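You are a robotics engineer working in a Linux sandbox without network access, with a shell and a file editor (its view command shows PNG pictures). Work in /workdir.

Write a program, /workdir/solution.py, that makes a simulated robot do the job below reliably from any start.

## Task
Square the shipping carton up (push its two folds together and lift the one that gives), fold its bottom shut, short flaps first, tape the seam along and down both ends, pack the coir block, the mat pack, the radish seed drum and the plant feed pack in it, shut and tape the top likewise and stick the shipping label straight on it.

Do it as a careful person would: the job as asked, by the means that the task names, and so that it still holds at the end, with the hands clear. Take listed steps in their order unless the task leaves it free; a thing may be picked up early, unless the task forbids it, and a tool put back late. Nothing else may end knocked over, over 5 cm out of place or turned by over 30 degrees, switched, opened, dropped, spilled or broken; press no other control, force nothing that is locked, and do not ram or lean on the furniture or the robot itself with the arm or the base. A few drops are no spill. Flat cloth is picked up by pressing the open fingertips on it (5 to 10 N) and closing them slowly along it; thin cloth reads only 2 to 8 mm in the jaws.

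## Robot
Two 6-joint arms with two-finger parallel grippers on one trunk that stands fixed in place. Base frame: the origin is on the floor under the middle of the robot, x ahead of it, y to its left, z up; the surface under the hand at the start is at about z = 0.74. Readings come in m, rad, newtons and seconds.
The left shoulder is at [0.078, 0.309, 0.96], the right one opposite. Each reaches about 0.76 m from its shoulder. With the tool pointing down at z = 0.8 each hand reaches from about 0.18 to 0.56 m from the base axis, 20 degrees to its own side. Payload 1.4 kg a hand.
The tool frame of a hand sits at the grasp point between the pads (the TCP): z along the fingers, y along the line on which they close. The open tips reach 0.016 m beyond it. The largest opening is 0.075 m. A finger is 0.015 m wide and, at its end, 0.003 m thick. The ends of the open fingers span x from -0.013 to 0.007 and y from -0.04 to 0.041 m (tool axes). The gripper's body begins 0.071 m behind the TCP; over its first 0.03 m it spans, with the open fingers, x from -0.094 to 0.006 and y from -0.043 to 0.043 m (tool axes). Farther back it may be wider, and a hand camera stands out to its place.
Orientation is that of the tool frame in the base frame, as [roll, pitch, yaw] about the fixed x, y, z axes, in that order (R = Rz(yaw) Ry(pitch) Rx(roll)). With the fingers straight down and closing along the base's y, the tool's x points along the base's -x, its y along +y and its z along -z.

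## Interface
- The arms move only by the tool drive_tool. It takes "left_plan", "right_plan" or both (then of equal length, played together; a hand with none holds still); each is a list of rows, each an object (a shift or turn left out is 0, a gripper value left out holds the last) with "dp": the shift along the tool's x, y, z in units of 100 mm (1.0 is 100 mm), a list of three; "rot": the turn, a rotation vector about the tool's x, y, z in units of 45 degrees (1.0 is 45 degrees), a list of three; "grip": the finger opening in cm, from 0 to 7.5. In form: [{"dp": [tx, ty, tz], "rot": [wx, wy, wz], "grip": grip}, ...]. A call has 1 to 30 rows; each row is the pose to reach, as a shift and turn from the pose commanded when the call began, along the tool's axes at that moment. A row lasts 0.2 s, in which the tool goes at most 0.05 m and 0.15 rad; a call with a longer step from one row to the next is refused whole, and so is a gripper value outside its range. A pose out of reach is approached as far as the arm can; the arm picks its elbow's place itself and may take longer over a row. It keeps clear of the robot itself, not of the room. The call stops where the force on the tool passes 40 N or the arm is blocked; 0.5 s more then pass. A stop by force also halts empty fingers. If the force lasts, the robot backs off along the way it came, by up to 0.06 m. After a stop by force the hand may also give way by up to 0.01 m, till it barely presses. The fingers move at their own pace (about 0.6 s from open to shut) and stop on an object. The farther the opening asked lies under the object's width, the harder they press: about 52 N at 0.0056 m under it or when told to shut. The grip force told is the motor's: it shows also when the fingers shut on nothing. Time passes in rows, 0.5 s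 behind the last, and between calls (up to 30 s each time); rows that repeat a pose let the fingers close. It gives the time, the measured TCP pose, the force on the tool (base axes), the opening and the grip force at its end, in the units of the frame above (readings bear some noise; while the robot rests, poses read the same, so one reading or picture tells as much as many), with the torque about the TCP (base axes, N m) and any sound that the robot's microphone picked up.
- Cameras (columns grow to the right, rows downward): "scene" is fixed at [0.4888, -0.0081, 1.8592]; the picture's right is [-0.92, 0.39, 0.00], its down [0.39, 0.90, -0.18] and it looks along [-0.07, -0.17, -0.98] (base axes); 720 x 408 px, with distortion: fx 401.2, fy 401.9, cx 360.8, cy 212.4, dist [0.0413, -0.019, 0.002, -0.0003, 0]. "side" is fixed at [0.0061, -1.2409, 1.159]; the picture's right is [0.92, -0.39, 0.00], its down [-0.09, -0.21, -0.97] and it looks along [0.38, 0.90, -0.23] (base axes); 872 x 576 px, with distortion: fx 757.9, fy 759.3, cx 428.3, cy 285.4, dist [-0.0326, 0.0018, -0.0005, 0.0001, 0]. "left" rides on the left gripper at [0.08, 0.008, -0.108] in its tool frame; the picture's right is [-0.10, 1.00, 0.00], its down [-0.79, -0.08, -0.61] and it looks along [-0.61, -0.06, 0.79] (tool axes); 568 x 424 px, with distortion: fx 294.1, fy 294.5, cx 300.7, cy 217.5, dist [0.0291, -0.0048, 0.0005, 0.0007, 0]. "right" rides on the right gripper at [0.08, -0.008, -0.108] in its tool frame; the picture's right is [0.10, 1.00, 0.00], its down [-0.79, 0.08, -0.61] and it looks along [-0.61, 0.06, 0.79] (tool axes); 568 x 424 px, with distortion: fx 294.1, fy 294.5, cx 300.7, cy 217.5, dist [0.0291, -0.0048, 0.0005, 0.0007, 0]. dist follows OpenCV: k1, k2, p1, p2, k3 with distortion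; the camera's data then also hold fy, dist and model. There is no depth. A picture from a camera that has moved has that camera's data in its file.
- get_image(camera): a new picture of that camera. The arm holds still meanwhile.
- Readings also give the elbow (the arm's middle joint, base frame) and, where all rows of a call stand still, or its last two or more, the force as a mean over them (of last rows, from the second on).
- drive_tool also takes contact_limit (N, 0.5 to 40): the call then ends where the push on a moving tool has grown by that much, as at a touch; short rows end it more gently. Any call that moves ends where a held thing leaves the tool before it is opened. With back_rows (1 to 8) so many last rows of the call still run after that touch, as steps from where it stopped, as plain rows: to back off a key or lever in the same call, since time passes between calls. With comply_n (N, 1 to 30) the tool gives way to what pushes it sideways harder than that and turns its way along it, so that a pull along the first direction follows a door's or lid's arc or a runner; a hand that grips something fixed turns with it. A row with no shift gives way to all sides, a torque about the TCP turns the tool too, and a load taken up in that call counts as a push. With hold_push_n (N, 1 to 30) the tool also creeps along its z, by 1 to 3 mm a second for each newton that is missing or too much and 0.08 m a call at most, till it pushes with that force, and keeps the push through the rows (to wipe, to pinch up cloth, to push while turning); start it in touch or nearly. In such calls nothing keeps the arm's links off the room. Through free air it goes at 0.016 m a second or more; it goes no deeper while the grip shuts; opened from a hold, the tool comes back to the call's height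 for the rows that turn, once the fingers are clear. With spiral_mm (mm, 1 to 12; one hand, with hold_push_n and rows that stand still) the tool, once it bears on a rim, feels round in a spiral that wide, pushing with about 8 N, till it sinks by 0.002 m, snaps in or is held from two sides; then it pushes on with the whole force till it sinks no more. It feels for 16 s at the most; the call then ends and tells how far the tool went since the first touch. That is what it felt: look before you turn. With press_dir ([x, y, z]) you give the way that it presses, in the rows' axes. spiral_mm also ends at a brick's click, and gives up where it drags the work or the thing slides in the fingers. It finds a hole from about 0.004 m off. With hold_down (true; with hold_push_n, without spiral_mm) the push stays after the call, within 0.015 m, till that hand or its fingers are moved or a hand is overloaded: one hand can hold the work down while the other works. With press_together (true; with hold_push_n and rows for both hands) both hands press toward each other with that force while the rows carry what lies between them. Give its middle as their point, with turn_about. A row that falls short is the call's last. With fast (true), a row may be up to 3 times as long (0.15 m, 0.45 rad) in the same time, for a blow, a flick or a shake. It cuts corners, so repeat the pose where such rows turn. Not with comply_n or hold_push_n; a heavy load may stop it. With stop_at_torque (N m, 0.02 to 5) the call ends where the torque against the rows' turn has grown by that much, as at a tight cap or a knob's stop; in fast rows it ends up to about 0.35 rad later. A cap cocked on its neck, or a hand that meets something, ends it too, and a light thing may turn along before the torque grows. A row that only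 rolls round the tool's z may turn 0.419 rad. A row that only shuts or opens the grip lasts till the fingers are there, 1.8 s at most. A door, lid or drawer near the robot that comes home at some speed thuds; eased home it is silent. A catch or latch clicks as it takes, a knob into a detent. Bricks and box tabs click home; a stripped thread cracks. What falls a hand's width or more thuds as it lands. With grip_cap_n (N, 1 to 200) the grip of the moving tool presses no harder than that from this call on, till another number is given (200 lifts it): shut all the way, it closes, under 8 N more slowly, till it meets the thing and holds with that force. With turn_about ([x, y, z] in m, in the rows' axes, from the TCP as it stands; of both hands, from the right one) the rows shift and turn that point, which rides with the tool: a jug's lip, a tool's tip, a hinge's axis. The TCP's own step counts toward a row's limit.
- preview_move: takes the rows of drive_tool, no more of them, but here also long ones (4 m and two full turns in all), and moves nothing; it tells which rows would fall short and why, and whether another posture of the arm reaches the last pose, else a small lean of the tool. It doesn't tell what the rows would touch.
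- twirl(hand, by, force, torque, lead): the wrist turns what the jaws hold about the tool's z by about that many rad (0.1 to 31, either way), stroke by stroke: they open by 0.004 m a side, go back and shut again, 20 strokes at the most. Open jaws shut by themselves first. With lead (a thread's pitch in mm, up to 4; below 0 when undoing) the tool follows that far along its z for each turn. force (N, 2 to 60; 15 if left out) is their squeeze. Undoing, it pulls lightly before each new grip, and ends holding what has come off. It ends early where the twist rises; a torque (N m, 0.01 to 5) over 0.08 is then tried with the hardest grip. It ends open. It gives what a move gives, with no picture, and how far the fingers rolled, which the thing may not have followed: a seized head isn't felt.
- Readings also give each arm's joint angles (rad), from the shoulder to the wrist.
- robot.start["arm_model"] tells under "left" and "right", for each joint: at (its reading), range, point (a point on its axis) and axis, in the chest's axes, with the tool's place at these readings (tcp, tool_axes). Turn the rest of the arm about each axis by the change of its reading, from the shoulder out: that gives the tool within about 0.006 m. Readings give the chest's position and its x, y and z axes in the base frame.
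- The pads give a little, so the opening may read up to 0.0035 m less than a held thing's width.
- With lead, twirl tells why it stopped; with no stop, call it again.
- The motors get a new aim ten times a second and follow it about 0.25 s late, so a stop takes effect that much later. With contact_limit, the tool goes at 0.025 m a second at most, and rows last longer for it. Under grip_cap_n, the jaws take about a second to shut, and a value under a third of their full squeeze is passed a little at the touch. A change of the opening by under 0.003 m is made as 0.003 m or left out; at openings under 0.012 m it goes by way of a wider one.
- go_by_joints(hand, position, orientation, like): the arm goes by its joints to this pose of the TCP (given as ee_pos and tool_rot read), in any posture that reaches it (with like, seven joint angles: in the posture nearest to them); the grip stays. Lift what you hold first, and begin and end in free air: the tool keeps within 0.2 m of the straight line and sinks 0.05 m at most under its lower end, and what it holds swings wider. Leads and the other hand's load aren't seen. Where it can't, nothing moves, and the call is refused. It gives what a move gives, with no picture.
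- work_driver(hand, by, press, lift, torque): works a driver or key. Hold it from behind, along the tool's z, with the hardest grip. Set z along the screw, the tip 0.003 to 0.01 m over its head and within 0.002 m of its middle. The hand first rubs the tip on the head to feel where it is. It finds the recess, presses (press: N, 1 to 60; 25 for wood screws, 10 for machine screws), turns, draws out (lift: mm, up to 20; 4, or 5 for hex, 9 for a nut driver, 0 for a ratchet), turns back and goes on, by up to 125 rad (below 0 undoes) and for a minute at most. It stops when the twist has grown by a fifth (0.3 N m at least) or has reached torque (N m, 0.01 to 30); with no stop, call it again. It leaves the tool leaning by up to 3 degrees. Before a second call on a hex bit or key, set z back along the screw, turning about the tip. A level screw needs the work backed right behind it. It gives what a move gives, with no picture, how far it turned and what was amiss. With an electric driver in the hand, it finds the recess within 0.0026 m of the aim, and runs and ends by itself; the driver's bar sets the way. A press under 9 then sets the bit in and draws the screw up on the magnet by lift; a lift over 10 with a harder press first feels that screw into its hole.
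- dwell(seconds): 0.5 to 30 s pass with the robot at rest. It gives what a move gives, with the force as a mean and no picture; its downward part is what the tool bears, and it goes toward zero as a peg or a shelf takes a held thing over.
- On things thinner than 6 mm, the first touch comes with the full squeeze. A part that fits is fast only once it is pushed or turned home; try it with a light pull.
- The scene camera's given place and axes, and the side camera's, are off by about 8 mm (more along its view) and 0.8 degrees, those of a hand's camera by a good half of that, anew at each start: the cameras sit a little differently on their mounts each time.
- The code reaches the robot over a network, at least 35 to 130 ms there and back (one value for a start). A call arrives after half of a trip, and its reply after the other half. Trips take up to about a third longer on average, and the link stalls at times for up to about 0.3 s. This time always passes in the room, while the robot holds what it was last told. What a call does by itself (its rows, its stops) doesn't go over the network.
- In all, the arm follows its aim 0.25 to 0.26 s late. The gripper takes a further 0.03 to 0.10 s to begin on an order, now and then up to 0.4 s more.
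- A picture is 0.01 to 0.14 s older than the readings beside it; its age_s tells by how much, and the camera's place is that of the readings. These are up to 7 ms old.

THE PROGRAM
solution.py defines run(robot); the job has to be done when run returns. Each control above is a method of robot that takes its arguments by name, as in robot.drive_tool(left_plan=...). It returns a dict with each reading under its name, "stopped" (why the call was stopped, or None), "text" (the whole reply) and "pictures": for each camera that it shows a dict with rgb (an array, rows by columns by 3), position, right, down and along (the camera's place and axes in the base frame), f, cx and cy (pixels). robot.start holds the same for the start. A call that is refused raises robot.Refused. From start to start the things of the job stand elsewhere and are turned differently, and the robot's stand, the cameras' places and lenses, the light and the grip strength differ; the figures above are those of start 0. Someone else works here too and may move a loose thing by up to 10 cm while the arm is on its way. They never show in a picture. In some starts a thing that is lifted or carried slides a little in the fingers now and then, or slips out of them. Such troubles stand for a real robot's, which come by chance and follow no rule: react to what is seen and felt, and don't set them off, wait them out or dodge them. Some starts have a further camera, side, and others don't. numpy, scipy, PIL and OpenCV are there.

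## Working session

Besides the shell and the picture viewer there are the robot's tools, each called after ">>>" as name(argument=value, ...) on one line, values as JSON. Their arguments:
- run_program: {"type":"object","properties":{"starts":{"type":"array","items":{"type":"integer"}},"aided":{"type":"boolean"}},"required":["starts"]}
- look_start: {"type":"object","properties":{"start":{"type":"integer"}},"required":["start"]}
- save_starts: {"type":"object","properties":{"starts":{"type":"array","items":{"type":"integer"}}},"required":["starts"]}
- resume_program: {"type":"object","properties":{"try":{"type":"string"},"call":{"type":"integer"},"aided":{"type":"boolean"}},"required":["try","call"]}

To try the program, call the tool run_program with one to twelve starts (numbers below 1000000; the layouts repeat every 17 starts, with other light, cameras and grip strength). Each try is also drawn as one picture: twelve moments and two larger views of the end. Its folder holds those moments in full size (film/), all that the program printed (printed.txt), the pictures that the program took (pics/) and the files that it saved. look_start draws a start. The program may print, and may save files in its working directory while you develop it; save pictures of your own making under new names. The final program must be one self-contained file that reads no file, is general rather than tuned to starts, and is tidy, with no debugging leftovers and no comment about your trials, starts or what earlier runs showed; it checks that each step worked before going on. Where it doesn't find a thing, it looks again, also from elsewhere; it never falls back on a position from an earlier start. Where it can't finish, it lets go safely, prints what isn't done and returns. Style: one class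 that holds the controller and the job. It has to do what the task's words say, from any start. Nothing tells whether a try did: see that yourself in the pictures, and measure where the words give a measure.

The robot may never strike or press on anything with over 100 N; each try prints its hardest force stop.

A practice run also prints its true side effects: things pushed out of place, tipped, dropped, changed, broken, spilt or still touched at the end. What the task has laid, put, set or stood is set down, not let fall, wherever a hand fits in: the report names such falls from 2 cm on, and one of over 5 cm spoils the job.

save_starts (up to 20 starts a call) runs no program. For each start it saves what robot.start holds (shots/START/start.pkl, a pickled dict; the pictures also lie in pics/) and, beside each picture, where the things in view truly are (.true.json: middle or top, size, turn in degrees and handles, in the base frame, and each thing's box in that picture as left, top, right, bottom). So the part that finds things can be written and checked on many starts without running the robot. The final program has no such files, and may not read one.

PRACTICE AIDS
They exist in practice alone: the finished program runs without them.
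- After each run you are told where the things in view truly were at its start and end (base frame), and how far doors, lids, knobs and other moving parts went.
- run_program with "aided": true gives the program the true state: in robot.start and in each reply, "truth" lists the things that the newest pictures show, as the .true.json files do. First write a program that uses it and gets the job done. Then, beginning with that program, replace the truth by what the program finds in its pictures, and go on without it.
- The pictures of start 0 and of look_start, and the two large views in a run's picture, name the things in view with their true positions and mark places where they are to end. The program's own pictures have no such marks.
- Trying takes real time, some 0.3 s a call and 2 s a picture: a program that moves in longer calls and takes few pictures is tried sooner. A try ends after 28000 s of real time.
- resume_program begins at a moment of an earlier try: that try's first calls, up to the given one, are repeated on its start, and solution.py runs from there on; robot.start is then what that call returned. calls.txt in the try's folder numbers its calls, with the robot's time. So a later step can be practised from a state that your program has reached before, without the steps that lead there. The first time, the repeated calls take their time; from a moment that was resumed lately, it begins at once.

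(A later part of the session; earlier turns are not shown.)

```bash
cd /workdir && d=$(ls -d runs/059*); grep -n "squaring the" $d/log.txt | head; awk '/>> squaring the carton/{f=1} f' $d/log.txt | cut -c1-260 | head -40; for i in /tmp/dry/*; do echo $i $(tail -2 $i/log.txt | cut -c1-120); done
```

```text
102:>> squaring the carton
144:== 190 squaring the carton
147:>> squaring the carton
196:== 218 squaring the carton
299:>> squaring the carton
349:== 305 squaring the carton
380:>> squaring the carton
431:== 351 squaring the carton
>> squaring the carton
 164 292s L 463,153,803 e-2,1,-1 r1 F-8,0,2 g0
 165 295s R 345,-236,806 e-2,0,-3 r1 F1,-1,2 g0
   confirm 0.89/277 at 409,-47,747 y-107 w2 0,0,0,0 0,0,0,0 err 2,4,-3 max 4
 171 299s L 466,152,804 e1,1,0 r0 F-5,0,1 g0 R 345,-237,808 e-2,0,-1 r1 F0,-2,-4 g0
 172 301s L 456,136,759 e-3,3,5 r1 F4,6,5 g0 R 349,-219,757 e-3,3,1 r1 F-6,-5,4 g0
      box b:0,0,0,0 t:0,0,0,0 w2 [0.429, 0.023, 0.746] y-107 t0
 173 304s L 454,126,760 e-5,-7,6 r0 F10,19,1 g0 R 352,-214,758 e0,8,-1 r2 F1,-21,-3 g0
      box b:0,0,0,0 t:0,0,0,0 w2 [0.43, 0.023, 0.746] y-107 t0
 174 306s R 356,-217,781 e0,0,0 r0 F-2,-2,2 g0
    ! stopped : stopped in row 6 (left hand): the force on the tool passed its limit at 40 N (the readings are from after the stop); the commanded pose is now the measured one
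    ! stops so far : 1, the hardest at 40 N
      box b:0,0,0,0 t:0,0,0,0 w6 [0.432, 0.024, 0.749] y-105 t2
TROUBLE a move was cut short: stopped in row 6 (left hand): the force on the tool passed its limit at 40 N (the readings are from after the stop); the commanded pose is now the measured one square_up:1240 go:1222 move:626 play:1927 play:650 send:1924 send:668
 175 308s L 488,197,766 e32,60,7 r17 F7,-9,-5 g0
    ! stops so far : 1, the hardest at 40 N
      box b:0,0,0,0 t:0,0,0,0 w2 [0.432, 0.023, 0.746] y-106 t0
 176 309s L 489,198,767 e33,61,8 r18 F8,-7,-6 g15
    ! stops so far : 1, the hardest at 40 N
 177 310s L 505,214,812 e49,77,13 r24 F0,0,-5 g15
    ! stops so far : 1, the hardest at 40 N
 178 312s R 359,-214,777 e3,3,-3 r1 F-2,1,3 g0
    ! stops so far : 1, the hardest at 40 N
 179 312s R 361,-212,777 e5,4,-4 r2 F1,0,3 g15
    ! stops so far : 1, the hardest at 40 N
 180 314s R 354,-214,814 e-2,3,-7 r1 F-1,1,-3 g15
    ! stops so far : 1, the hardest at 40 N
 181 317s L 272,371,1050 e-51,-17,38 r27 F2,3,4 g15
    ! stops so far : 1, the hardest at 40 N
 182 319s R 314,-393,1025 e0,1,-7 r1 F5,0,4 g15
    ! stops so far : 1, the hardest at 40 N
 183 322s L 360,141,870 e32,36,-48 r25 F-6,4,0 g0
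    ! stops so far : 1, the hardest at 40 N
 184 325s R 334,-204,901 e-1,1,-7 r1 F-6,2,0 g0
    ! stops so far : 1, the hardest at 40 N
   carton 0.96/390 at 412,-46,748 y-106 w2 0,0,0,0 0,0,0,0 err 0,3,-2 max 3
   spot gun 0.00/0.0 NO
   spot gun 0.49/0.6 NO err 105,-62,-2 66
   spot coir 0.77/1.0 err 5,0,-2 1
   spot mat  0.74/0.8 err 1,1,-2 -4
/tmp/dry/0 DONE real 89 cpu 77 clock 812.3
/tmp/dry/1 DONE real 66 cpu 59 clock 807.8
/tmp/dry/10 DONE real 51 cpu 657 clock 744.4
/tmp/dry/11 DONE real 62 cpu 382 clock 767.0
/tmp/dry/12 76 153s L 329,131,1037 e0,0,0 r0 F0,0,0 g0 == 77 standing the carton bottom up at -90 degrees
/tmp/dry/13 DONE real 98 cpu 468 clock 784.5
/tmp/dry/14 DONE real 94 cpu 734 clock 801.5
/tmp/dry/15 DONE real 91 cpu 547 clock 815.6
/tmp/dry/16 EXC Trouble('sticking the label on does not work') do_job:1851 work_on:1858 real 79 cpu 811 clock 979.0
/tmp/dry/2 DONE real 167 cpu 228 clock 821.2
/tmp/dry/23 DONE real 73 cpu 615 clock 804.2
/tmp/dry/28 DONE real 65 cpu 874 clock 735.8
/tmp/dry/3 DONE real 65 cpu 115 clock 754.9
/tmp/dry/32 park True [0.24, -0.74, 0.771] 30.0 0.03 0.499 0.052 >> moving the mat pack aside
/tmp/dry/35 EXC Trouble('no pose of the right hand reaches there') do_job:1851 work_on:1854 next_step:1801 plan_squaring:1776 cheape real 122 cpu 995 clock 6.2
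/tmp/dry/4 DONE real 86 cpu 303 clock 803.5
/tmp/dry/5 DONE real 74 cpu 180 clock 771.1
/tmp/dry/6 DONE real 194 cpu 471 clock 806.4
/tmp/dry/7 DONE real 76 cpu 253 clock 755.1
/tmp/dry/8 DONE real 146 cpu 607 clock 780.9
/tmp/dry/9 EXC Trouble('no pose of the right hand reaches there') do_job:1864 work_on:1867 next_step:1814 plan_squaring:1789 cheape real 92 cpu 326 clock 6.2
/tmp/dry/log.txt
/tmp/dry/mark_away.pk
/tmp/dry/mark_cal.pk
/tmp/dry/mark_coi.pk
/tmp/dry/mark_cut.pk
/tmp/dry/mark_end.pk
/tmp/dry/mark_gun.pk
/tmp/dry/mark_half.pk
/tmp/dry/mark_hold.pk
/tmp/dry/mark_hold2.pk
/tmp/dry/mark_label.pk
/tmp/dry/mark_long.pk
/tmp/dry/mark_long2.pk
/tmp/dry/mark_mat.pk
/tmp/dry/mark_o1.pk
/tmp/dry/mark_o2.pk
/tmp/dry/mark_park.pk
/tmp/dry/mark_peek.pk
/tmp/dry/mark_pla.pk
/tmp/dry/mark_rad.pk
/tmp/dry/mark_rest.pk
/tmp/dry/mark_seen.pk
/tmp/dry/mark_short.pk
/tmp/dry/mark_short2.pk
/tmp/dry/mark_side.pk
/tmp/dry/mark_sq.pk
/tmp/dry/mark_t1.pk
/tmp/dry/mark_t2.pk
/tmp/dry/mark_t3.pk
/tmp/dry/mark_t4.pk
/tmp/dry/mark_take.pk
/tmp/dry/mark_tape2.pk
/tmp/dry/prev.pkl
/tmp/dry/rec.pkl
/tmp/dry/snaps.pkltail: cannot open '/tmp/dry/log.txt/log.txt' for reading: Not a directory
tail: cannot open '/tmp/dry/mark_away.pk/log.txt' for reading: Not a directory
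tail: cannot open '/tmp/dry/mark_cal.pk/log.txt' for reading: Not a directory
tail: cannot open '/tmp/dry/mark_coi.pk/log.txt' for reading: Not a directory
tail: cannot open '/tmp/dry/mark_cut.pk/log.txt' for reading: Not a directory
tail: cannot open '/tmp/dry/mark_end.pk/log.txt' for reading: Not a directory
tail: cannot open '/tmp/dry/mark_gun.pk/log.txt' for reading: Not a directory
tail: cannot open '/tmp/dry/mark_half.pk/log.txt' for reading: Not a directory
tail: cannot open '/tmp/dry/mark_hold.pk/log.txt' for reading: Not a directory
tail: cannot open '/tmp/dry/mark_hold2.pk/log.txt' for reading: Not a directory
tail: cannot open '/tmp/dry/mark_label.pk/log.txt' for reading: Not a directory
tail: cannot open '/tmp/dry/mark_long.pk/log.txt' for reading: Not a directory
tail: cannot open '/tmp/dry/mark_long2.pk/log.txt' for reading: Not a directory
tail: cannot open '/tmp/dry/mark_mat.pk/log.txt' for reading: Not a directory
tail: cannot open '/tmp/dry/mark_o1.pk/log.txt' for reading: Not a directory
tail: cannot open '/tmp/dry/mark_o2.pk/log.txt' for reading: Not a directory
tail: cannot open '/tmp/dry/mark_park.pk/log.txt' for reading: Not a directory
tail: cannot open '/tmp/dry/mark_peek.pk/log.txt' for reading: Not a directory
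tail: cannot open '/tmp/dry/mark_pla.pk/log.txt' for reading: Not a directory
tail: cannot open '/tmp/dry/mark_rad.pk/log.txt' for reading: Not a directory
tail: cannot open '/tmp/dry/mark_rest.pk/log.txt' for reading: Not a directory
tail: cannot open '/tmp/dry/mark_seen.pk/log.txt' for reading: Not a directory
tail: cannot open '/tmp/dry/mark_short.pk/log.txt' for reading: Not a directory
tail: cannot open '/tmp/dry/mark_short2.pk/log.txt' for reading: Not a directory
tail: cannot open '/tmp/dry/mark_side.pk/log.txt' for reading: Not a directory
tail: cannot open '/tmp/dry/mark_sq.pk/log.txt' for reading: Not a directory
tail: cannot open '/tmp/dry/mark_t1.pk/log.txt' for reading: Not a directory
tail: cannot open '/tmp/dry/mark_t2.pk/log.txt' for reading: Not a directory
tail: cannot open '/tmp/dry/mark_t3.pk/log.txt' for reading: Not a directory
tail: cannot open '/tmp/dry/mark_t4.pk/log.txt' for reading: Not a directory
tail: cannot open '/tmp/dry/mark_take.pk/log.txt' for reading: Not a directory
tail: cannot open '/tmp/dry/mark_tape2.pk/log.txt' for reading: Not a directory
tail: cannot open '/tmp/dry/prev.pkl/log.txt' for reading: Not a directory
tail: cannot open '/tmp/dry/rec.pkl/log.txt' for reading: Not a directory
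tail: cannot open '/tmp/dry/snaps.pkl/log.txt' for reading: Not a directory
```

```bash
cd /workdir && rm -f /tmp/dry/*.pk /tmp/dry/*.pkl /tmp/dry/log.txt; d=$(ls -d runs/059*); ls $d | grep -v "^view\|^mark"; sed -n 172,176p $d/calls.txt | cut -c1-400; d=$(ls -d runs/023*); grep -v "^ *!" $d/log.txt | cut -c1-200 | head -30; cat drycls.py; cat dry.py
```

```text
calls.txt
film
film.png
log.txt
pics
printed.txt
solution.py
172 301.3 s drive_tool
173 304.0 s drive_tool
174 305.8 s drive_tool
175 307.8 s drive_tool
176 308.8 s drive_tool
 79 124s L 408,131,805 e-1,-1,-2 r0 F-8,2,1 g0
      box b:0,.,0,0 t:0,.,0,0 w2 [0.406, 0.003, 0.746] y-92 t0
 80 128s R 395,-269,808 e1,0,-3 r0 F-7,-2,0 g0
      box b:0,0,.,0 t:0,0,.,0 w2 [0.406, 0.003, 0.746] y-92 t0
 81 130s L 405,113,755 e-3,-4,-2 r1 F-6,3,4 g0 R 393,-257,759 e-2,-2,1 r1 F-8,-7,4 g0
      box b:0,0,0,0 t:0,0,.,. w2 [0.406, 0.001, 0.746] y-92 t0
 82 132s L 405,105,756 e-3,-12,-1 r1 F-5,24,5 g0 R 391,-251,760 e-3,3,-1 r1 F8,-24,-1 g0
      box b:0,0,0,0 t:0,0,.,. w2 [0.405, 0.002, 0.746] y-92 t0
 83 135s R 395,-247,787 e0,5,3 r1 F6,-24,1 g0
      box b:0,0,0,0 t:0,0,.,. w12 [0.406, 0.002, 0.746] y-92 t0
 84 140s L 406,119,753 e-2,1,-3 r0 F-1,1,5 g0 R 396,-117,899 e-1,6,-5 r1 F-8,-7,0 g0
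      box b:0,0,0,0 t:0,0,.,. w86 [0.409, 0.004, 0.747] y-93 t1
 85 142s L 407,117,757 e-1,0,0 r1 F-1,2,-2 g0 R 390,-271,815 e-2,0,-3 r0 F0,1,3 g0
      box b:0,0,0,. t:0,0,0,. w30 [0.408, 0.004, 0.746] y-94 t0
 86 145s R 392,-214,879 e0,1,-1 r0 F8,0,0 g60
      box b:0,0,.,0 t:0,0,.,0 w30 [0.408, 0.004, 0.746] y-94 t0
 88 148s R 391,-224,808 e-3,0,-2 r1 F-8,-2,1 g60
      box b:0,0,.,0 t:0,0,.,0 w19 [0.408, 0.004, 0.746] y-94 t0
 89 152s L 406,120,752 e-2,1,-3 r1 F2,2,6 g0 R 399,-56,896 e1,8,-2 r1 F-6,-4,5 g60
      box b:0,0,.,0 t:0,0,.,0 w104 [0.406, 0.005, 0.747] y-93 t1
 91 155s L 412,239,921 e0,0,-4 r1 F1,-1,-4 g0
      box b:0,0,.,0 t:.,0,.,0 w103 [0.406, 0.005, 0.746] y-92 t0
 92 157s R 401,-29,884 e2,4,-3 r1 F-6,-5,2 g60
      box b:0,0,.,0 t:.,0,.,0 w116 [0.406, 0.006, 0.746] y-92 t0
 93 158s R 401,2,862 e1,5,-7 r1 F-6,-5,1 g60
      box b:.,0,0,0 t:.,0,0,0 w133 [0.406, 0.006, 0.746] y-92 t0
 94 160s R 401,19,859 e0,6,7 r2 F-7,-8,7 g60
      box b:.,0,0,0 t:.,0,0,0 w135 [0.404, 0.019, 0.746] y-94 t0
 95 161s R 405,36,858 e5,13,22 r5 F-8,-9,11 g60
      box b:0,0,0,0 t:.,0,.,0 w135 [0.408, 0.037, 0.746] y-96 t0
class Dry(Dev):
    """no vision: everything is where it is believed to be"""
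    def survey(s):
        s.table_z,th=pickle.load(open('/workdir/scenes.pk','rb'))[s.robot.r.n]; s.things=dict(th); s.table=s.things.pop('table'); s.stow(*SIDE)
        for h in SIDE: s.survey_poses(h,12)
    def observe(s,before):
        for hand in sorted(SIDE, key=lambda hand: s.aim(hand).p[2]): s.watch(hand)
    def confirm(s,name,*h): return s.things[name]
    def grasp(s,hand,name,hold,width,force=200): s._w=width; super().grasp(hand,name,hold,width,force); s._w=0
    def set_grip(s,hand,opening,force=200):
        super().set_grip(hand,opening,force)
        if opening==0 and not s.rehearsal: s.reading[hand+'_finger_gap']=s.robot.r.st[hand+'_finger_gap']=getattr(s,'_w',0)
    def joints(s,hand): return s.arms[hand].q if len(s.arms)==2 else super().joints(hand)
    def box(s): pass
#!/usr/bin/env python3
"""dry.py [start] : runs solution.py on a purely kinematic stand-in"""
import sys,os,runpy,pickle,json,glob
exec(open('/workdir/src/00_geometry.py').read())
class Fake:
    class Refused(Exception): pass
    def __init__(s,n):
        s.start=pickle.load(open(f'/workdir/shots/{n}/start.pkl','rb'))
        s.start['truth']=sum([json.load(open(f))['things'] for f in glob.glob(f'/workdir/shots/{n}/pics/*.true.json')],[])
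        s.n=n; s.st=dict(s.start); s.calls=0
    def setp(s,h,p,R):
        s.st[h+'_ee_pos']=list(p); s.st[h+'_tool_rot']=list(Rotation.from_matrix(R).as_euler('xyz'))
    def drive_tool(s,left_plan=None,right_plan=None,**kw):
        s.calls+=1
        for h,pl in (('left',left_plan),('right',right_plan)):
            if not pl: continue
            p=np.array(s.st[h+'_ee_pos']); R=Rotation.from_euler('xyz',s.st[h+'_tool_rot']).as_matrix(); a=np.zeros(3); B=np.eye(3)
            for r in pl:
                a1=np.array(r.get('dp',[0,0,0]))/10; B1=spin(np.array(r.get('rot',[0,0,0]))*np.pi/4)
                if np.linalg.norm(a1-a)>0.05 or np.linalg.norm(unspin(B.T@B1))>0.15: raise s.Refused('step')
                a,B=a1,B1
                if 'grip' in r: s.st[h+'_finger_gap']=r['grip']/100
            s.setp(h,p+R@a,R@B)
        s.st['clock']=round(s.st['clock']+0.5+0.2*len(left_plan or right_plan),1)
        return dict(s.st)
    def go_by_joints(s,hand,position,orientation,like=None):
        s.setp(hand,np.array(position),Rotation.from_euler('xyz',orientation).as_matrix()); return dict(s.st)
    def dwell(s,seconds): return dict(s.st)
    def get_image(s,camera): return {'pictures':s.start['pictures'],'stopped':None,'truth':s.start['truth']}
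for n in sys.argv[1].split(','):
    os.makedirs(f'/tmp/dry/{n}',exist_ok=True); os.chdir(f'/tmp/dry/{n}'); os.system('rm -f *; cat '+os.environ.get('SOL','/workdir/solution.py')+' /workdir/drycls.py > sol.py')
    import importlib.util as U; sp=U.spec_from_file_location('sol','sol.py'); m=sys.modules['sol']=U.module_from_spec(sp); sp.loader.exec_module(m)
    f=Fake(int(n)); m.run(f); L=open('log.txt').read().split('\n'); print(n,f.calls,sum(l.startswith('>>') for l in L),'steps',*L[-3:-1],*[l[:150] for l in L if l.startswith('TROUBLE')][:2])
```

```bash
cd /workdir && d=$(ls -d runs/059*); grep -n "spot mat\|^>>\|^==\|spot gun" $d/log.txt | cut -c1-120 | head -70; cat off.py
```

```text
4:>> moving the coir block aside
20:   spot gun 0.48/0.1 NO err 15,1,-2 3
21:   spot gun 0.78/1.0 err -6,0,-2 5
23:   spot mat  0.84/0.8 err 110,93,-2 21
26:== 101 moving the coir block aside
29:>> laying the tape gun ready
31:   spot gun 0.99/1.0 err 6,2,-2 2
44:   spot gun 0.44/0.0 NO err 105,24,-2 -175
45:   spot gun 0.74/1.0 err 4,16,-2 3
47:   spot mat  0.76/0.8 err 1,-3,-2 -2
50:== 122 laying the tape gun ready
53:>> moving the mat pack aside
56:   spot mat  0.72/0.7 NO err 134,-91,-2 -66
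69:   spot gun 0.45/0.1 NO err 131,-27,-2 62
70:   spot gun 0.74/1.0 err 6,19,-2 3
72:   spot mat  0.84/0.8 err 110,93,-2 21
77:   spot mat  0.75/0.8 err 1,-2,-2 -2
78:== 145 moving the mat pack aside
81:>> sliding the flat carton
93:   spot gun 0.00/0.0 NO
94:   spot gun 0.72/1.0 err 9,14,-2 2
96:   spot mat  0.84/0.8 err 116,96,-2 21
99:== 163 sliding the flat carton
102:>> squaring the carton
138:   spot gun 0.00/0.0 NO
139:   spot gun 0.49/0.6 NO err 105,-62,-2 66
141:   spot mat  0.74/0.8 err 1,1,-2 -4
144:== 190 squaring the carton
147:>> squaring the carton
188:   spot gun 0.86/0.7 err 4,5,-2 -0
191:   spot mat  0.84/0.8 err 116,96,-2 21
196:== 218 squaring the carton
199:>> sliding the flat carton
220:   spot gun 0.00/0.0 NO
221:   spot gun 0.54/0.9 NO err 86,-63,-2 54
223:   spot mat  0.70/0.8 err 1,3,-2 0
226:== 236 sliding the flat carton
229:>> moving the mat pack aside
233:   spot mat  0.75/0.7 NO err 135,88,-2 8
256:   spot gun 0.43/0.0 NO err 8,36,-2 1
257:   spot gun 0.52/0.2 NO err 11,37,-2 -0
259:   spot mat  0.84/0.8 err 109,93,-2 21
266:   spot mat  0.71/0.8 err 1,3,-2 0
267:== 259 moving the mat pack aside
270:>> sliding the flat carton
290:   spot gun 0.45/0.0 NO err -37,54,-2 91
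291:   spot gun 0.67/0.8 NO err -1,37,-2 -8
293:   spot mat  0.84/0.8 err 106,96,-2 22
296:== 277 sliding the flat carton
299:>> squaring the carton
339:   spot gun 0.77/0.6 NO err 5,5,-2 0
340:   spot gun 0.84/0.8 err 2,6,-2 1
343:   spot mat  0.65/0.6 NO err 3,5,-2 4
344:   spot mat  0.66/0.6 NO err 3,-2,-2 -2
349:== 305 squaring the carton
352:>> sliding the flat carton
370:   spot gun 0.00/0.0 NO
371:   spot gun 0.54/0.9 NO err 82,-61,-2 51
373:   spot mat  0.67/0.6 NO err 2,-1,-2 1
374:   spot mat  0.67/0.6 NO err 2,-1,-2 1
377:== 323 sliding the flat carton
380:>> squaring the carton
421:   spot gun 0.82/0.7 NO err 5,5,-2 0
422:   spot gun 0.88/0.8 err 3,5,-2 1
425:   spot mat  0.67/0.6 NO err 2,-2,-2 1
426:   spot mat  0.70/0.6 NO err 3,-1,-2 1
431:== 351 squaring the carton
434:>> sliding the flat carton
454:   spot gun 0.00/0.0 NO
455:   spot gun 0.58/0.6 NO err 16,17,-2 5
"""offline helpers: from off import *"""
import glob,os,json,sys
os.chdir('/workdir')
exec(compile(''.join(open(f).read() for f in sorted(glob.glob('src/[0-8]*.py')))+open('dev.py').read(),'/workdir/lib.py','exec'))
os.system('rm -f v/a.png; cat src/[0-8]*.py dev.py > lib.py')
np.set_printoptions(precision=3,suppress=True,linewidth=200)
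def log(*a): print(*[np.round(x,3).tolist() if isinstance(x,(np.ndarray,float)) else x for x in a])
def load(f):
    v,st=pickle.loads(zlib.decompress(open(f,'rb').read())); s=Packer.__new__(Packer); vars(s).update(st)
    for a in s.arms.values(): a.error=np.r_[a.error,0][:13]
    v.open=v.open.astype(np.float32); v.tints=relative_tints(v,s.table_z); v.maps={}; v.warmth=warmth(v.rgb); s.rehearsal=None
    return s,v
def views(d,cam=''): return sorted(glob.glob(f'runs/{d}/view*{cam}.pk'))
def shot(n):
    return Packer(Record(start=pickle.load(open(f'shots/{n}/start.pkl','rb'))))
def truth(n): return {t['name']:t for f in glob.glob(f'shots/{n}/pics/*.true.json') for t in json.load(open(f))['things']}
def mont(ims,cols,w,out='v/a.png'):
    ims=[cv2.resize(i,(w,int(i.shape[0]*w/i.shape[1])),interpolation=cv2.INTER_AREA if w<i.shape[1] else cv2.INTER_CUBIC) for i in ims]; h=max(i.shape[0] for i in ims)
    ims=[np.pad(i,((0,h-i.shape[0]),(0,0),(0,0))) for i in ims]; ims+=[ims[0]*0]*(-len(ims)%cols)
    cv2.imwrite(out,np.vstack([np.hstack(ims[i:i+cols]) for i in range(0,len(ims),cols)])[...,::-1])
def masked(v):
    im=v.rgb.copy(); cv2.drawContours(im,cv2.findContours(v.open,cv2.RETR_LIST,cv2.CHAIN_APPROX_NONE)[0],-1,(0,255,255),1); return im
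def dots(im,P,col=(255,0,0),r=1):
    for p in np.reshape(P,(-1,2)): cv2.circle(im,np.round(p*16).astype(int).tolist(),int(r*16),col,-1,cv2.LINE_AA,4)
    return im
def text(im,t): cv2.putText(im,str(t),(4,22),0,0.7,(255,255,0),2); return im
def scene(n):
    """a Dev controller for a layout, filled from truth, arms stowed"""
    s=shot(n); s.__class__=Dev; T={k.replace('shipping carton ',''):t for k,t in truth(n).items()}
    s.robot=Record(T=T,fake=True); s.things={k:true_thing(T,k) for k in LOOKS if true_thing(T,k)}; s.table_z=min(t['foot_top_z'][0] for t in T.values() if 'foot_top_z' in t)
    for h in SIDE: s.arms[h].q=vec(-75*DEG,-.35,2,.9,np.pi/2,0)
    return s
SCENES=pickle.load(open('scenes.pk','rb'))
def full(n):
    s=shot(n); s.table_z,th=SCENES[n]; s.things=dict(th); s.table=s.things.pop('table')
    for h in SIDE: s.arms[h].q=vec(-75*DEG,-.35,2,.9,np.pi/2,0)
    return s
```

View /workdir/shots/5/pics/000_scene.png

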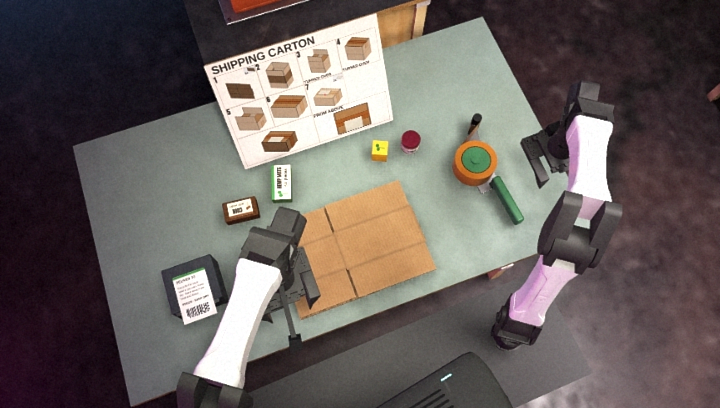

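```bash
cd /workdir && cat ed.py && cat > a.py <<'EOF'
from ed import *
sub('''        for hand, path in paths.items():
            arm = self.arms[hand]
            arm.command = path[-1][:2]
            if fault:
                arm.command, arm.q, arm.in_step = self.read_pose(hand), self.joints(hand), "measured one" in fault
                arm.slack, arm.bias, arm.push = np.zeros(6), np.zeros(6), ZERO
        if fault:
            raise Trouble(f"a move was cut short: {fault}")
''','''        for hand, path in paths.items():
            self.arms[hand].command = path[-1][:2]
        if not fault:
            return
        for hand, arm in self.arms.items():
            stopped = hand in paths or f"({hand} hand)" in fault
            arm.in_step = stopped and "measured one" in fault
            if stopped:
                arm.command, arm.q = self.read_pose(hand), self.joints(hand)
                arm.slack, arm.bias, arm.push = np.zeros(6), np.zeros(6), ZERO
        raise Trouble(f"a move was cut short: {fault}")
''')
put('spot','''    def spot(self, name, views, reach=None, leeway=0.0):
        """Looks for a thing in pictures, anywhere or within reach of where it last was, and notes where it is."""
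        known = self.things.get(name)
        others = [box for other, thing in self.things.items() if other != name for box in solid(thing)
                  if name == "table" or name != "carton" and getattr(thing, "angle", 90) > 5]

        def allowed(p):
            on_table = self.inside_table(p) > -0.02 if self.table and name not in ("table", "leaflet") else p[:, 0] > 0
            return on_table & (norm(p - known.p) < reach) if reach else on_table

        def masked(view):
            """Leaves the other things out, except where this one stood in front of them."""
            mask = bare = without(view, others).open
            if reach:
                points = np.vstack([lattice(part, 3) for part in solid(known)])
                in_front = [box for box in others if behind(view.p, points, [box]).any()]
                mask = np.maximum(bare, without(view, in_front).open - without(view, solid(known)).open)
            return changed(view, open=mask, bare=bare)

        found = search(list(map(masked, views)), LOOKS[name], self.table_z + {"gun": 0.029, "carton": 0.006}.get(name, 0),
                       allowed, range(-60, 61, 8) if name in ("table", "leaflet") else range(0, 360, 15))
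        sure = found.score > SURE[name] and found.seen > (0.2 if name in ("table", "leaflet") else 0.7)
        log('   spot', self.tell_spot(name, found, sure))
        if sure and name == "table":
            self.table = found
        elif sure and not (leeway and norm(found.p - known.p) < leeway):
            self.things[name] = Record(kind=name, p=found.p, R=found.R, **({"angle": 2, "flaps": {}} if name == "carton" else {}))
        return sure
''')
put('spot_best','''    def spot_best(self, name, *sets, **options):
        return any(self.spot(name, views, **options) for views in sets)
''')
sub('views, reach=0.16)','views, reach=0.16, leeway=0.025)')
sub('26 + 3 * self.tries["squaring the carton"]','(24, 27, 22, 30, 25, 25)[self.tries["squaring the carton"]]')
sub('''                self.move(0.06, **{hand: self.raised(hand, pose, 0.04)})
        for hand''','''                self.move(0.06, **{hand: self.raised(hand, pose, 0.04)})
            if not arm.in_step:
                self.resync(hand)
        for hand''')
sub('''mask = project(view, poses[:, None, :3] + points @ R), getattr(view, "bare", view.open) if''','''mask = project(view, poses[:, None, :3] + points @ R), getattr(view, "bare", view.open) if''')
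put('work_on','''    def attempt(self, task, method, *arguments):
        """Does one step; tells whether it went through without trouble."""
        try:
            method(*arguments)
            return True
        except Trouble as trouble:
            print(f"While {task}: {trouble}.")
            log('TROUBLE', trouble, self.where(trouble))
        for _ in range(3):
            self.seed += 1
            with suppress(Trouble):
                self.recover()
                break
        return False

    def work_on(self):
        while step := self.next_step():
            task, before = step[0], self.things["carton"]
            self.tries[task] += 1
            if self.tries[task] > 5:
                raise Trouble(f"{task} does not work")
            log('>>', task)
            self.attempt(*step)
            if not any(self.attempt("looking at the carton", self.observe, before) for _ in range(3)):
                raise Trouble("the carton cannot be made out")
            if self.missed:
                self.hunt(self.missed)
                self.missed = None
            self.mark(task)
''')
sub('self.taped, self.labelled, self.tries = set(), False, Counter()','self.taped, self.labelled, self.tries, self.seed = set(), False, Counter(), 0')
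sub('np.random.default_rng(0)','np.random.default_rng(self.seed)')
sub('np.random.default_rng(2)','np.random.default_rng(self.seed)')
EOF
python3 a.py; echo "NEW={'seed':0}" > new.py; cat /tmp/all.txt; ./mk - st.py new.py
```

```text
import glob
def sub(old,new,n=1):
    F=[f for f in glob.glob('/workdir/src/*.py')+['/workdir/dev.py'] if old in open(f).read()]
    c=sum(open(f).read().count(old) for f in F)
    if c!=n: print('!!! MATCHES',c,old[:70]); return
    for f in F: t=open(f).read(); open(f,'w').write(t.replace(old,new))
def put(name,new):
    """replaces a whole def"""
    import re
    for f in glob.glob('/workdir/src/*.py'):
        t=open(f).read(); m=re.search(r'^( *)def '+name+r'\(.*\n((\1 .*)?\n)*',t,re.M)
        if m:
            old=m.group(0).rstrip('\n'); new=new.strip('\n')
            open(f,'w').write(t.replace(old,new) if new else t.replace(m.group(0),'')); return
    print('!!! NO DEF',name)
```

```bash
cd /workdir && ./rs 059 163 && echo "STOP='taping the bottom'" > stop.py && ./mk - st.py new.py stop.py; cat > S <<'EOF'
#!/bin/bash
# S [run] : step-level log of the last (or given) run
d=$(ls -d /workdir/runs/${1:-}* | tail -1); grep -E "^(>>|==|TROUBLE|EXC|DONE|real)|   (carton|confirm|guesses|work|squaring|calibrated|check)|stopped :" $d/log.txt | sed 's/^== \([0-9]*\).*/   =\1/; s/(the readings are from after the stop)//; s/play:[0-9]* //g; s/send:[0-9]* *//g; s/a move was cut short: //' | grep -v "! stopped" | cut -c1-${CUT:-170}
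EOF
chmod +x S
```

```text
/workdir/runs/059_start5 call 163
```

>>> resume_program(try="059_start5", call=163, aided=true)

```text
start 5: the program ran to its end; ended at 639 s after 196 calls; force stops 0; side effects: none; picture: runs/060_start5/film.png
truly, at the start (base frame, m): shipping carton middle [0.406, 0.003, 0.746], turned -92.0 degrees; coir block middle [0.597, 0.152, 0.76], turned 82.0 degrees; shipping carton inside top [0.361, 0.005, 0.822], turned -92.0 degrees; mat pack middle [0.628, 0.032, 0.758], turned -19.0 degrees; radish seed drum middle [0.606, -0.323, 0.766], turned 131.0 degrees; plant feed pack middle [0.614, -0.239, 0.765], turned -28.0 degrees; shipping label middle [0.417, 0.313, 0.819], turned -92.0 degrees; green tape gun middle [0.447, -0.461, 0.773], turned 2.0 degrees; shipping carton left bottom flap middle [0.322, 0.037, 0.752], turned to 0.0 degrees (shut 90.0, open 0.0); shipping carton front bottom flap middle [0.317, 0.007, 0.746], turned to 0.0 degrees (shut 90.0, open 0.0); shipping carton left wall middle [0.407, 0.033, 0.752], turned to 2.0 degrees (shut 90.0, open 0.0); label feeder middle [0.443, 0.312, 0.781], turned -92.0 degrees; shipping carton left top flap middle [0.492, 0.03, 0.752], turned to 0.0 degrees (shut 90.0, open 0.0); shipping carton back bottom flap middle [0.311, -0.143, 0.755], turned to 0.0 degrees (shut 90.0, open 0.0); shipping carton front top flap middle [0.494, 0.0, 0.746], turned to 0.0 degrees (shut 90.0, open 0.0); shipping carton back wall middle [0.4, -0.147, 0.755], turned to 178.0 degrees (shut 90.0, open 0.0)
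truly, at the end (base frame, m): shipping carton middle [0.397, -0.1, 0.87], turned -21.0 degrees; coir block middle [0.34, 0.44, 0.76], turned 28.0 degrees; shipping carton inside top [0.424, -0.029, 0.915], turned -21.0 degrees; mat pack middle [0.628, 0.032, 0.758], turned -19.0 degrees; radish seed drum middle [0.606, -0.323, 0.766], turned 131.0 degrees; plant feed pack middle [0.614, -0.239, 0.765], turned -28.0 degrees; shipping label middle [0.417, 0.313, 0.819], turned -92.0 degrees; shipping carton front bottom flap middle [0.411, -0.065, 0.921], turned to 90.3 degrees (shut 90.0, open 0.0); shipping carton left bottom flap middle [0.36, -0.005, 0.917], turned to 90.0 degrees (shut 90.0, open 0.0); shipping carton back bottom flap middle [0.439, 0.007, 0.921], turned to 90.3 degrees (shut 90.0, open 0.0); shipping carton left wall middle [0.325, 0.009, 0.87], turned to 89.4 degrees (shut 90.0, open 0.0); shipping carton back wall middle [0.453, 0.043, 0.87], turned to 90.6 degrees (shut 90.0, open 0.0); shipping carton right bottom flap middle [0.489, -0.053, 0.917], turned to 90.0 degrees (shut 90.0, open 0.0); shipping carton front top flap middle [0.397, -0.1, 0.782], turned to 1.5 degrees (shut 90.0, open 0.0); shipping carton left top flap middle [0.325, 0.009, 0.786], turned to -0.0 degrees (shut 90.0, open 0.0); shipping carton back top flap middle [0.452, 0.043, 0.782], turned to 0.2 degrees (shut 90.0, open 0.0)
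truly, parts that move: shipping carton left bottom flap turns from 90 (shut) to 0 (open) degrees: 0 at the start, 0 to 142 on the way, 90 at the end; shipping carton front bottom flap turns from 90 (shut) to 0 (open) degrees: 0 at the start, -9.7 to 90.4 on the way, 90.3 at the end; shipping carton left wall turns from 90 (shut) to 0 (open) degrees: 2 at the start, 2 to 135 on the way, 89.4 at the end; shipping carton left top flap turns from 90 (shut) to 0 (open) degrees: 0 at the start, 0 to 0 on the way, -0 at the end; shipping carton back bottom flap turns from 90 (shut) to 0 (open) degrees: 0 at the start, -10.4 to 90.3 on the way, 90.3 at the end; shipping carton front top flap turns from 90 (shut) to 0 (open) degrees: 0 at the start, -1 to 1.9 on the way, 1.5 at the end; shipping carton back wall turns from 90 (shut) to 0 (open) degrees: 178 at the start, 45 to 178 on the way, 90.6 at the end; shipping carton back top flap turns from 90 (shut) to 0 (open) degrees: 0 at the start, -0.2 to 3.5 on the way, 0.2 at the end
While taping the bottom: the tape gun does not move on.
```

```bash
cd /workdir && ./S; d=$(ls -d runs/060*); awk '/>> taping/{f=1} f' $d/log.txt | grep -v "box b" | cut -c1-200 | head -50; cat /tmp/all.txt
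```

```text
   squaring [0.408, -0.048, 0.747] -107.418 0.0 0.05 0.135 0.017 0.177 {'r': 'r carry_carton:1290', 'g': 'lr bend:1234', 'a': 'lr bend:1234'}
>> squaring the carton
   confirm 0.90/277 at 408,-48,747 y-107 w2 0,0,0,0 0,0,0,0 err 1,3,-3 max 4
   carton 0.77/429 at 429,14,821 y-106 w80 0,1,-3,2 1,0,0,2 err 1,2,-1 max 2
   =191
>> standing the carton bottom up at -90 degrees
   confirm 0.76/247 at 428,16,820 y-106 w80 0,1,0,1 0,0,0,1 err 0,3,-2 max 3
   carton 0.84/526 at 424,-25,870 y-91 w79 2,2,-1,2 0,1,2,-1 err 0,2,0 max 2
   =208
>> folding the bottom's short flaps
   confirm 0.87/461 at 426,-25,869 y-91 w80 0,0,-3,2 -1,0,0,0 err 2,2,-1 max 5
   carton 0.84/498 at 428,-21,871 y-89 w88 83,84,-2,0 0,0,1,0 err 0,3,1 max 4
   =233
>> standing the carton bottom up at -24 degrees
   confirm 0.74/204 at 427,-21,870 y-90 w87 83,84,-1,0 3,1,2,0 err -1,3,0 max 5
   carton 0.77/599 at 426,-28,869 y-23 w87 84,90,-2,0 1,0,0,2 err 0,4,-1 max 5
   =251
>> folding the bottom's long flaps
   confirm 0.65/493 at 424,-28,871 y-24 w86 82,89,-1,2 2,-1,1,0 err -2,4,1 max 5
   carton 0.88/526 at 427,-28,870 y-22 w90 85,92,55,55 0,0,0,0 err 0,2,0 max 3
   =274
>> taping the bottom
   confirm 0.92/205 at 427,-29,868 y-22 w90 86,92,52,52 0,0,3,0 err 0,1,-2 max 2
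TROUBLE the tape gun does not move on tape:1806 tape_seam:1531 roll_tape:1506
   carton 0.83/454 at 423,-26,871 y-21 w89 90,89,89,90 1,0,2,1 err -2,2,1 max 3
   =357
EXC SystemError('stop') work_on:1904 mark:1991
real 448 cpu 32 clock 637.3
>> taping the bottom
 275 503s R 400,-504,828 e0,0,-3 r0 F-5,7,1 g61
   spot gun 0.97/1.0 err 4,3,-2 2
 279 507s R 400,-514,767 e-3,3,-4 r1 F-3,4,2 g61
 280 508s R 404,-516,769 e0,0,-2 r0 F0,2,-3 g61
 281 509s R 405,-518,769 e2,-1,-2 r1 F1,1,0 g22
 282 511s R 401,-512,817 e-2,4,-4 r1 F-1,1,-9 g22 [-6,-3,4 t1 c87,15,3]
 283 513s L 391,-17,995 e-2,-3,-3 r1 F-6,8,-4 g75
   confirm 0.92/205 at 427,-29,868 y-22 w90 86,92,52,52 0,0,3,0 err 0,1,-2 max 2
 287 518s L 382,-6,929 e-11,8,-7 r3 F4,-2,22 g35
 289 526s R 612,-99,1115 e-2,4,-3 r1 F3,0,0 g22 [-4,3,8 t90 c90,19,8]
 290 528s R 605,-97,1060 e0,2,-8 r1 F16,1,-2 g22 [-4,3,8 t90 c90,19,8]
 291 529s R 593,-93,1067 e0,1,-6 r1 F-2,-1,-9 g22 [-5,3,8 t90 c89,18,9]
   hover [-0.003, -0.0, 0.005]
 292 530s R 594,-94,1069 e0,1,-4 r1 F-2,0,-9 g22 [-5,4,8 t89 c89,18,9]
   hover [-0.004, 0.0, 0.004]
 293 532s R 585,-91,1074 e-2,1,1 r1 F-7,-1,-7 g22 [-7,4,9 t90 c87,21,9]
   landed [0.114, -0.001, -0.043]
 294 533s R 584,-90,1087 e-2,2,-2 r1 F-6,-1,-9 g22 [-6,5,8 t90 c87,22,9]
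   roll -0.154 -0.154 [0.113, -0.0, -0.029] [0.0, 0.0, 0.0]
 295 534s R 584,-90,1102 e-3,2,0 r1 F-7,-1,-10 g22 [-6,4,9 t90 c87,21,9]
   roll -0.141 -0.141 [0.113, 0.0, -0.014] [0.0, -0.0, -0.1]
 296 536s R 584,-90,1104 e-3,2,-1 r1 F-7,-1,-9 g22 [-6,4,9 t90 c88,21,9]
   roll -0.138 -0.138 [0.113, 0.0, -0.013] [0.0, -0.0, -0.1]
 297 538s R 585,-91,1125 e1,0,-7 r1 F-1,0,-8 g22 [-4,4,9 t89 c89,20,9]
   hover [-0.001, 0.001, 0.0]
 298 539s R 578,-87,1121 e-2,2,-6 r2 F-5,-1,-7 g22 [-6,4,9 t89 c88,20,9]
   landed [0.104, -0.001, 0.005]
 299 541s R 562,-80,1138 e1,2,-1 r1 F13,0,1 g22 [-6,4,9 t90 c87,20,9]
   hover [0.001, -0.003, -0.006]
 300 543s R 564,-81,1122 e2,1,-10 r1 F-3,0,-4 g22 [-7,3,9 t89 c87,19,8]
   landed [0.091, 0.0, 0.005]
 301 544s R 536,-71,1121 e-1,1,-11 r2 F12,0,4 g22 [-7,4,8 t89 c86,20,9]
   roll -0.066 -0.066 [0.06, -0.003, 0.005] [0.2, 0.1, 0.0]
 302 545s R 525,-67,1121 e1,0,-11 r2 F11,-1,5 g22 [-8,3,8 t89 c85,20,9]
   roll -0.053 -0.053 [0.049, -0.003, 0.005] [0.4, 0.3, 0.0]
 303 547s R 514,-62,1121 e2,0,-11 r2 F10,-1,4 g22 [-8,4,9 t89 c86,20,9]
   roll -0.04 -0.04 [0.038, -0.003, 0.005] [0.4, 0.4, 0.0]
 304 549s L 392,-13,957 e-1,1,1 r1 F-1,1,-3 g34
 305 554s L 451,34,960 e0,2,-2 r1 F0,0,3 g70
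 306 556s L 450,30,931 e-1,-2,-5 r2 F-2,1,17 g70
 307 558s R 474,-47,1123 e-2,1,-12 r2 F9,1,3 g22 [-9,4,9 t89 c86,19,9]
   roll -0.012 -0.012 [0.002, -0.004, 0.004] [0.3, 0.2, 0.0]
 308 560s R 415,-23,1127 e-3,1,-11 r3 F8,1,3 g22 [-9,4,10 t88 c85,20,10]
   roll 0.016 0.016 [-0.027, -0.005, 0.003] [0.7, 0.5, 0.0]
 309 562s R 356,0,1127 e-3,0,-10 r2 F6,2,4 g22 [-9,4,10 t88 c84,19,11]
   roll 0.044 0.044 [-0.054, -0.006, 0.003] [1.1, 0.8, 0.0]
 310 564s R 305,20,1121 e-4,0,-9 r3 F4,3,2 g22 [-9,3,11 t88 c85,20,11]
   roll 0.068 0.068 [-0.078, -0.006, 0.004] [1.4, 1.1, 0.0]
 311 566s R 280,30,1115 e-2,-1,-8 r2 F5,3,3 g22 [-8,3,12 t88 c85,21,12]
0 377 24 steps DONE cpu 77 clock 812.3
1 384 25 steps DONE cpu 59 clock 807.8
2 388 25 steps DONE cpu 228 clock 821.2
3 349 22 steps DONE cpu 115 clock 754.9
4 383 24 steps DONE cpu 303 clock 803.5
5 363 23 steps DONE cpu 180 clock 771.1
6 384 25 steps DONE cpu 471 clock 806.4
7 353 22 steps DONE cpu 253 clock 755.1
8 363 23 steps DONE cpu 607 clock 780.9
9 2 0 steps EXC Trouble('no pose of the right hand reaches there') next_step:1814 plan_squaring:1789 cheapest:302 cheapest:296 <lambda>:1789 rehearse:1914 rehearse:712 squaring_steps:1749 carry_carton:1276 cheapest:302 cheapest:29
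10 354 22 steps DONE cpu 657 clock 744.4
11 354 22 steps DONE cpu 382 clock 767.0
12 388 25 steps DONE cpu 728 clock 822.6
13 375 24 steps DONE cpu 468 clock 784.5
14 377 24 steps DONE cpu 801 clock 805.3
15 390 26 steps DONE cpu 547 clock 815.6
16 363 23 steps DONE cpu 867 clock 769.3
23 386 25 steps DONE cpu 615 clock 804.2
28 341 21 steps DONE cpu 927 clock 735.3
32 113 10 steps EXC Trouble('standing the carton bottom up at -90 degrees does not work') cpu 765 clock 248.7 TROUBLE no clear way for the right hand carry_carton:1280 travel:866 route:855 TROUBLE no clear way for the right hand c
35 2 0 steps EXC Trouble('no pose of the right hand reaches there') next_step:1814 plan_squaring:1789 cheapest:302 cheapest:296 <lambda>:1789 rehearse:1914 rehearse:712 squaring_steps:1749 carry_carton:1276 cheapest:302 cheapest:2
```

```bash
cd /workdir; d=$(ls -d runs/060*); awk '/>> taping/{f=1} f' $d/log.txt | grep -v "box b" | cut -c1-200 | sed -n 51,125p | awk 'NR<26 || NR>52'; ls $d/pics | tail -5; ls $d/film
```

```text
   roll 0.082 0.082 [-0.089, -0.006, 0.004] [1.7, 1.3, 0.0]
 312 567s R 256,39,1110 e-3,-1,-8 r2 F4,4,2 g22 [-9,4,12 t88 c86,21,12]
   roll 0.093 0.093 [-0.1, -0.006, 0.004] [1.9, 1.6, 0.0]
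 313 570s R 209,61,1101 e0,1,1 r0 F0,0,0 g22 [-9,4,13 t90 c85,22,11]
   hover [0.006, -0.002, -0.005]
 314 571s R 218,55,1090 e4,-3,-5 r2 F0,-2,-6 g22 [-8,4,12 t88 c85,21,11]
   landed [-0.108, -0.009, 0.003]
 315 573s R 201,65,1074 e0,2,2 r0 F1,-1,0 g22 [-9,4,12 t90 c85,21,12]
   hover [0.008, -0.002, -0.002]
 316 575s R 224,47,1087 e17,-14,14 r7 F0,4,-2 g22 [-9,3,12 t91 c84,21,10]
    ! heard : snap, rip
   landed [-0.086, -0.014, 0.01]
 317 576s R 227,48,1075 e20,-13,19 r9 F-2,0,4 g22 [-9,4,11 t91 c85,21,12]
   roll 0.156 0.125 [-0.078, -0.014, 0.004] [0.0, 0.7, -2.5]
 318 577s R 226,45,1075 e19,-16,11 r9 F-1,2,-7 g22 [-8,4,12 t90 c85,21,11]
   roll 0.148 0.125 [-0.077, -0.019, 0.004] [0.0, 1.7, -4.0]
 319 578s R 226,45,1075 e18,-16,11 r9 F-1,0,-3 g22 [-8,4,12 t90 c85,22,11]
   roll 0.149 0.126 [-0.078, -0.019, 0.003] [0.0, 2.6, -4.0]
 320 580s R 225,45,1075 e18,-15,11 r9 F-1,-1,-3 g22 [-8,4,12 t90 c85,22,12]
   roll 0.149 0.126 [-0.079, -0.018, 0.003] [0.0, 3.5, -4.0]
 321 581s R 222,49,1075 e15,-12,12 r8 F-1,0,-3 g22 [-8,4,12 t90 c86,22,12]
   roll 0.149 0.126 [-0.084, -0.013, 0.003] [0.0, 4.0, -4.0]
 322 582s R 221,50,1077 e13,-11,13 r7 F-1,-2,-3 g22 [-7,4,12 t91 c85,22,12]
   roll 0.149 0.126 [-0.086, -0.01, 0.003] [0.0, 4.0, -4.0]
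 323 583s R 221,50,1077 e13,-11,13 r7 F-1,-2,-4 g22 [-7,4,12 t91 c85,22,12]
TROUBLE the tape gun does not move on tape:1806 tape_seam:1531 roll_tape:1506
 337 600s L 450,28,937 e1,-2,6 r1 F0,0,5 g70
 338 601s L 449,27,937 e0,-3,6 r2 F2,1,5 g70
 339 603s L 450,29,975 e1,-1,4 r2 F-9,1,-3 g70
 340 604s R 223,47,1082 e2,-3,6 r1 F1,5,-3 g22 [-9,3,11 t92 c85,21,10]
 341 606s R 222,47,1122 e2,-3,5 r1 F0,1,-9 g22 [-9,3,12 t92 c85,21,11]
 342 609s L 322,387,1014 e-1,-2,2 r1 F4,0,5 g70
 344 619s R 402,-517,820 e-1,0,-1 r1 F-7,7,-4 g22 [-5,-4,4 t1 c88,15,4]
 345 621s R 403,-518,773 e0,-1,1 r1 F1,-1,0 g22 [-5,-2,4 t1 c88,17,4]
 346 622s R 401,-517,768 e-2,-1,-3 r0 F3,-1,7 g22 [-4,-3,5 t1 c89,15,5]
 347 623s R 395,-515,762 e-8,2,-9 r2 F0,0,4 g52 [-1,-8,10 t0 c92,10,11]
 348 625s R 401,-516,827 e-3,0,-5 r1 F0,0,-4 g52
 349 629s R 318,-395,1039 e3,-1,7 r2 F3,-3,4 g52
 350 632s L 353,104,1026 e-1,0,-3 r2 F-7,2,-6 g0
 351 635s R 347,-157,1007 e-1,-2,-5 r1 F-6,0,-4 g0
   carton 0.83/454 at 423,-26,871 y-21 w89 90,89,89,90 1,0,2,1 err -2,2,1 max 3
   spot gun 0.52/0.2 NO err 1,4,-2 -1
   spot gun 0.81/1.0 err 4,9,-2 3
   spot coir 0.71/0.7 err 5,-1,-2 2
   spot mat  0.79/0.8 err 1,2,-2 -5
   spot radi 0.57/0.3 NO err 8,1,-2 0
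   spot radi 0.57/0.3 NO err 78,-56,-2 -0
   spot plan 0.92/1.0 err -2,2,-2 1
400_side.png
401_side.json
401_side.png
402_scene.json
402_scene.png
00_122s.png
01_153s.png
02_197s.png
03_232s.png
04_280s.png
05_333s.png
06_374s.png
07_436s.png
08_490s.png
09_514s.png
10_635s.png
11_639s.png
```

```bash
cd /workdir && ./rs 060 274 && cat > j1.py <<'EOF'
class Dev(Dev):
    def tape(s):
        s.take_gun(WORKING_GRASP)
        s.hold_flaps()
        s.look('left')
        s.travel(right=s.gun_at((0.15, 0, 0.03), -5)); s.settle('right')
        s.look('left'); s.look('scene')
        s.move(0.05, right=s.gun_at((0.09, 0, 0.04), -5)); s.settle('right')
        s.look('left'); s.look('scene'); s.pic('side')
        s.move(0.05, right=s.gun_at((0.15, 0, 0.03), -5))
        s.tape_seam()
        raise SystemError('stop')
    def roll_tape(s, at, until):
        super().roll_tape(at, until)
        if not s.rehearsal:
            s.look('left'); s.look('scene')
            if until > 0.09: raise SystemError('stop')
EOF
./mk - st.py new.py j1.py
```

```text
/workdir/runs/060_start5 call 274
```

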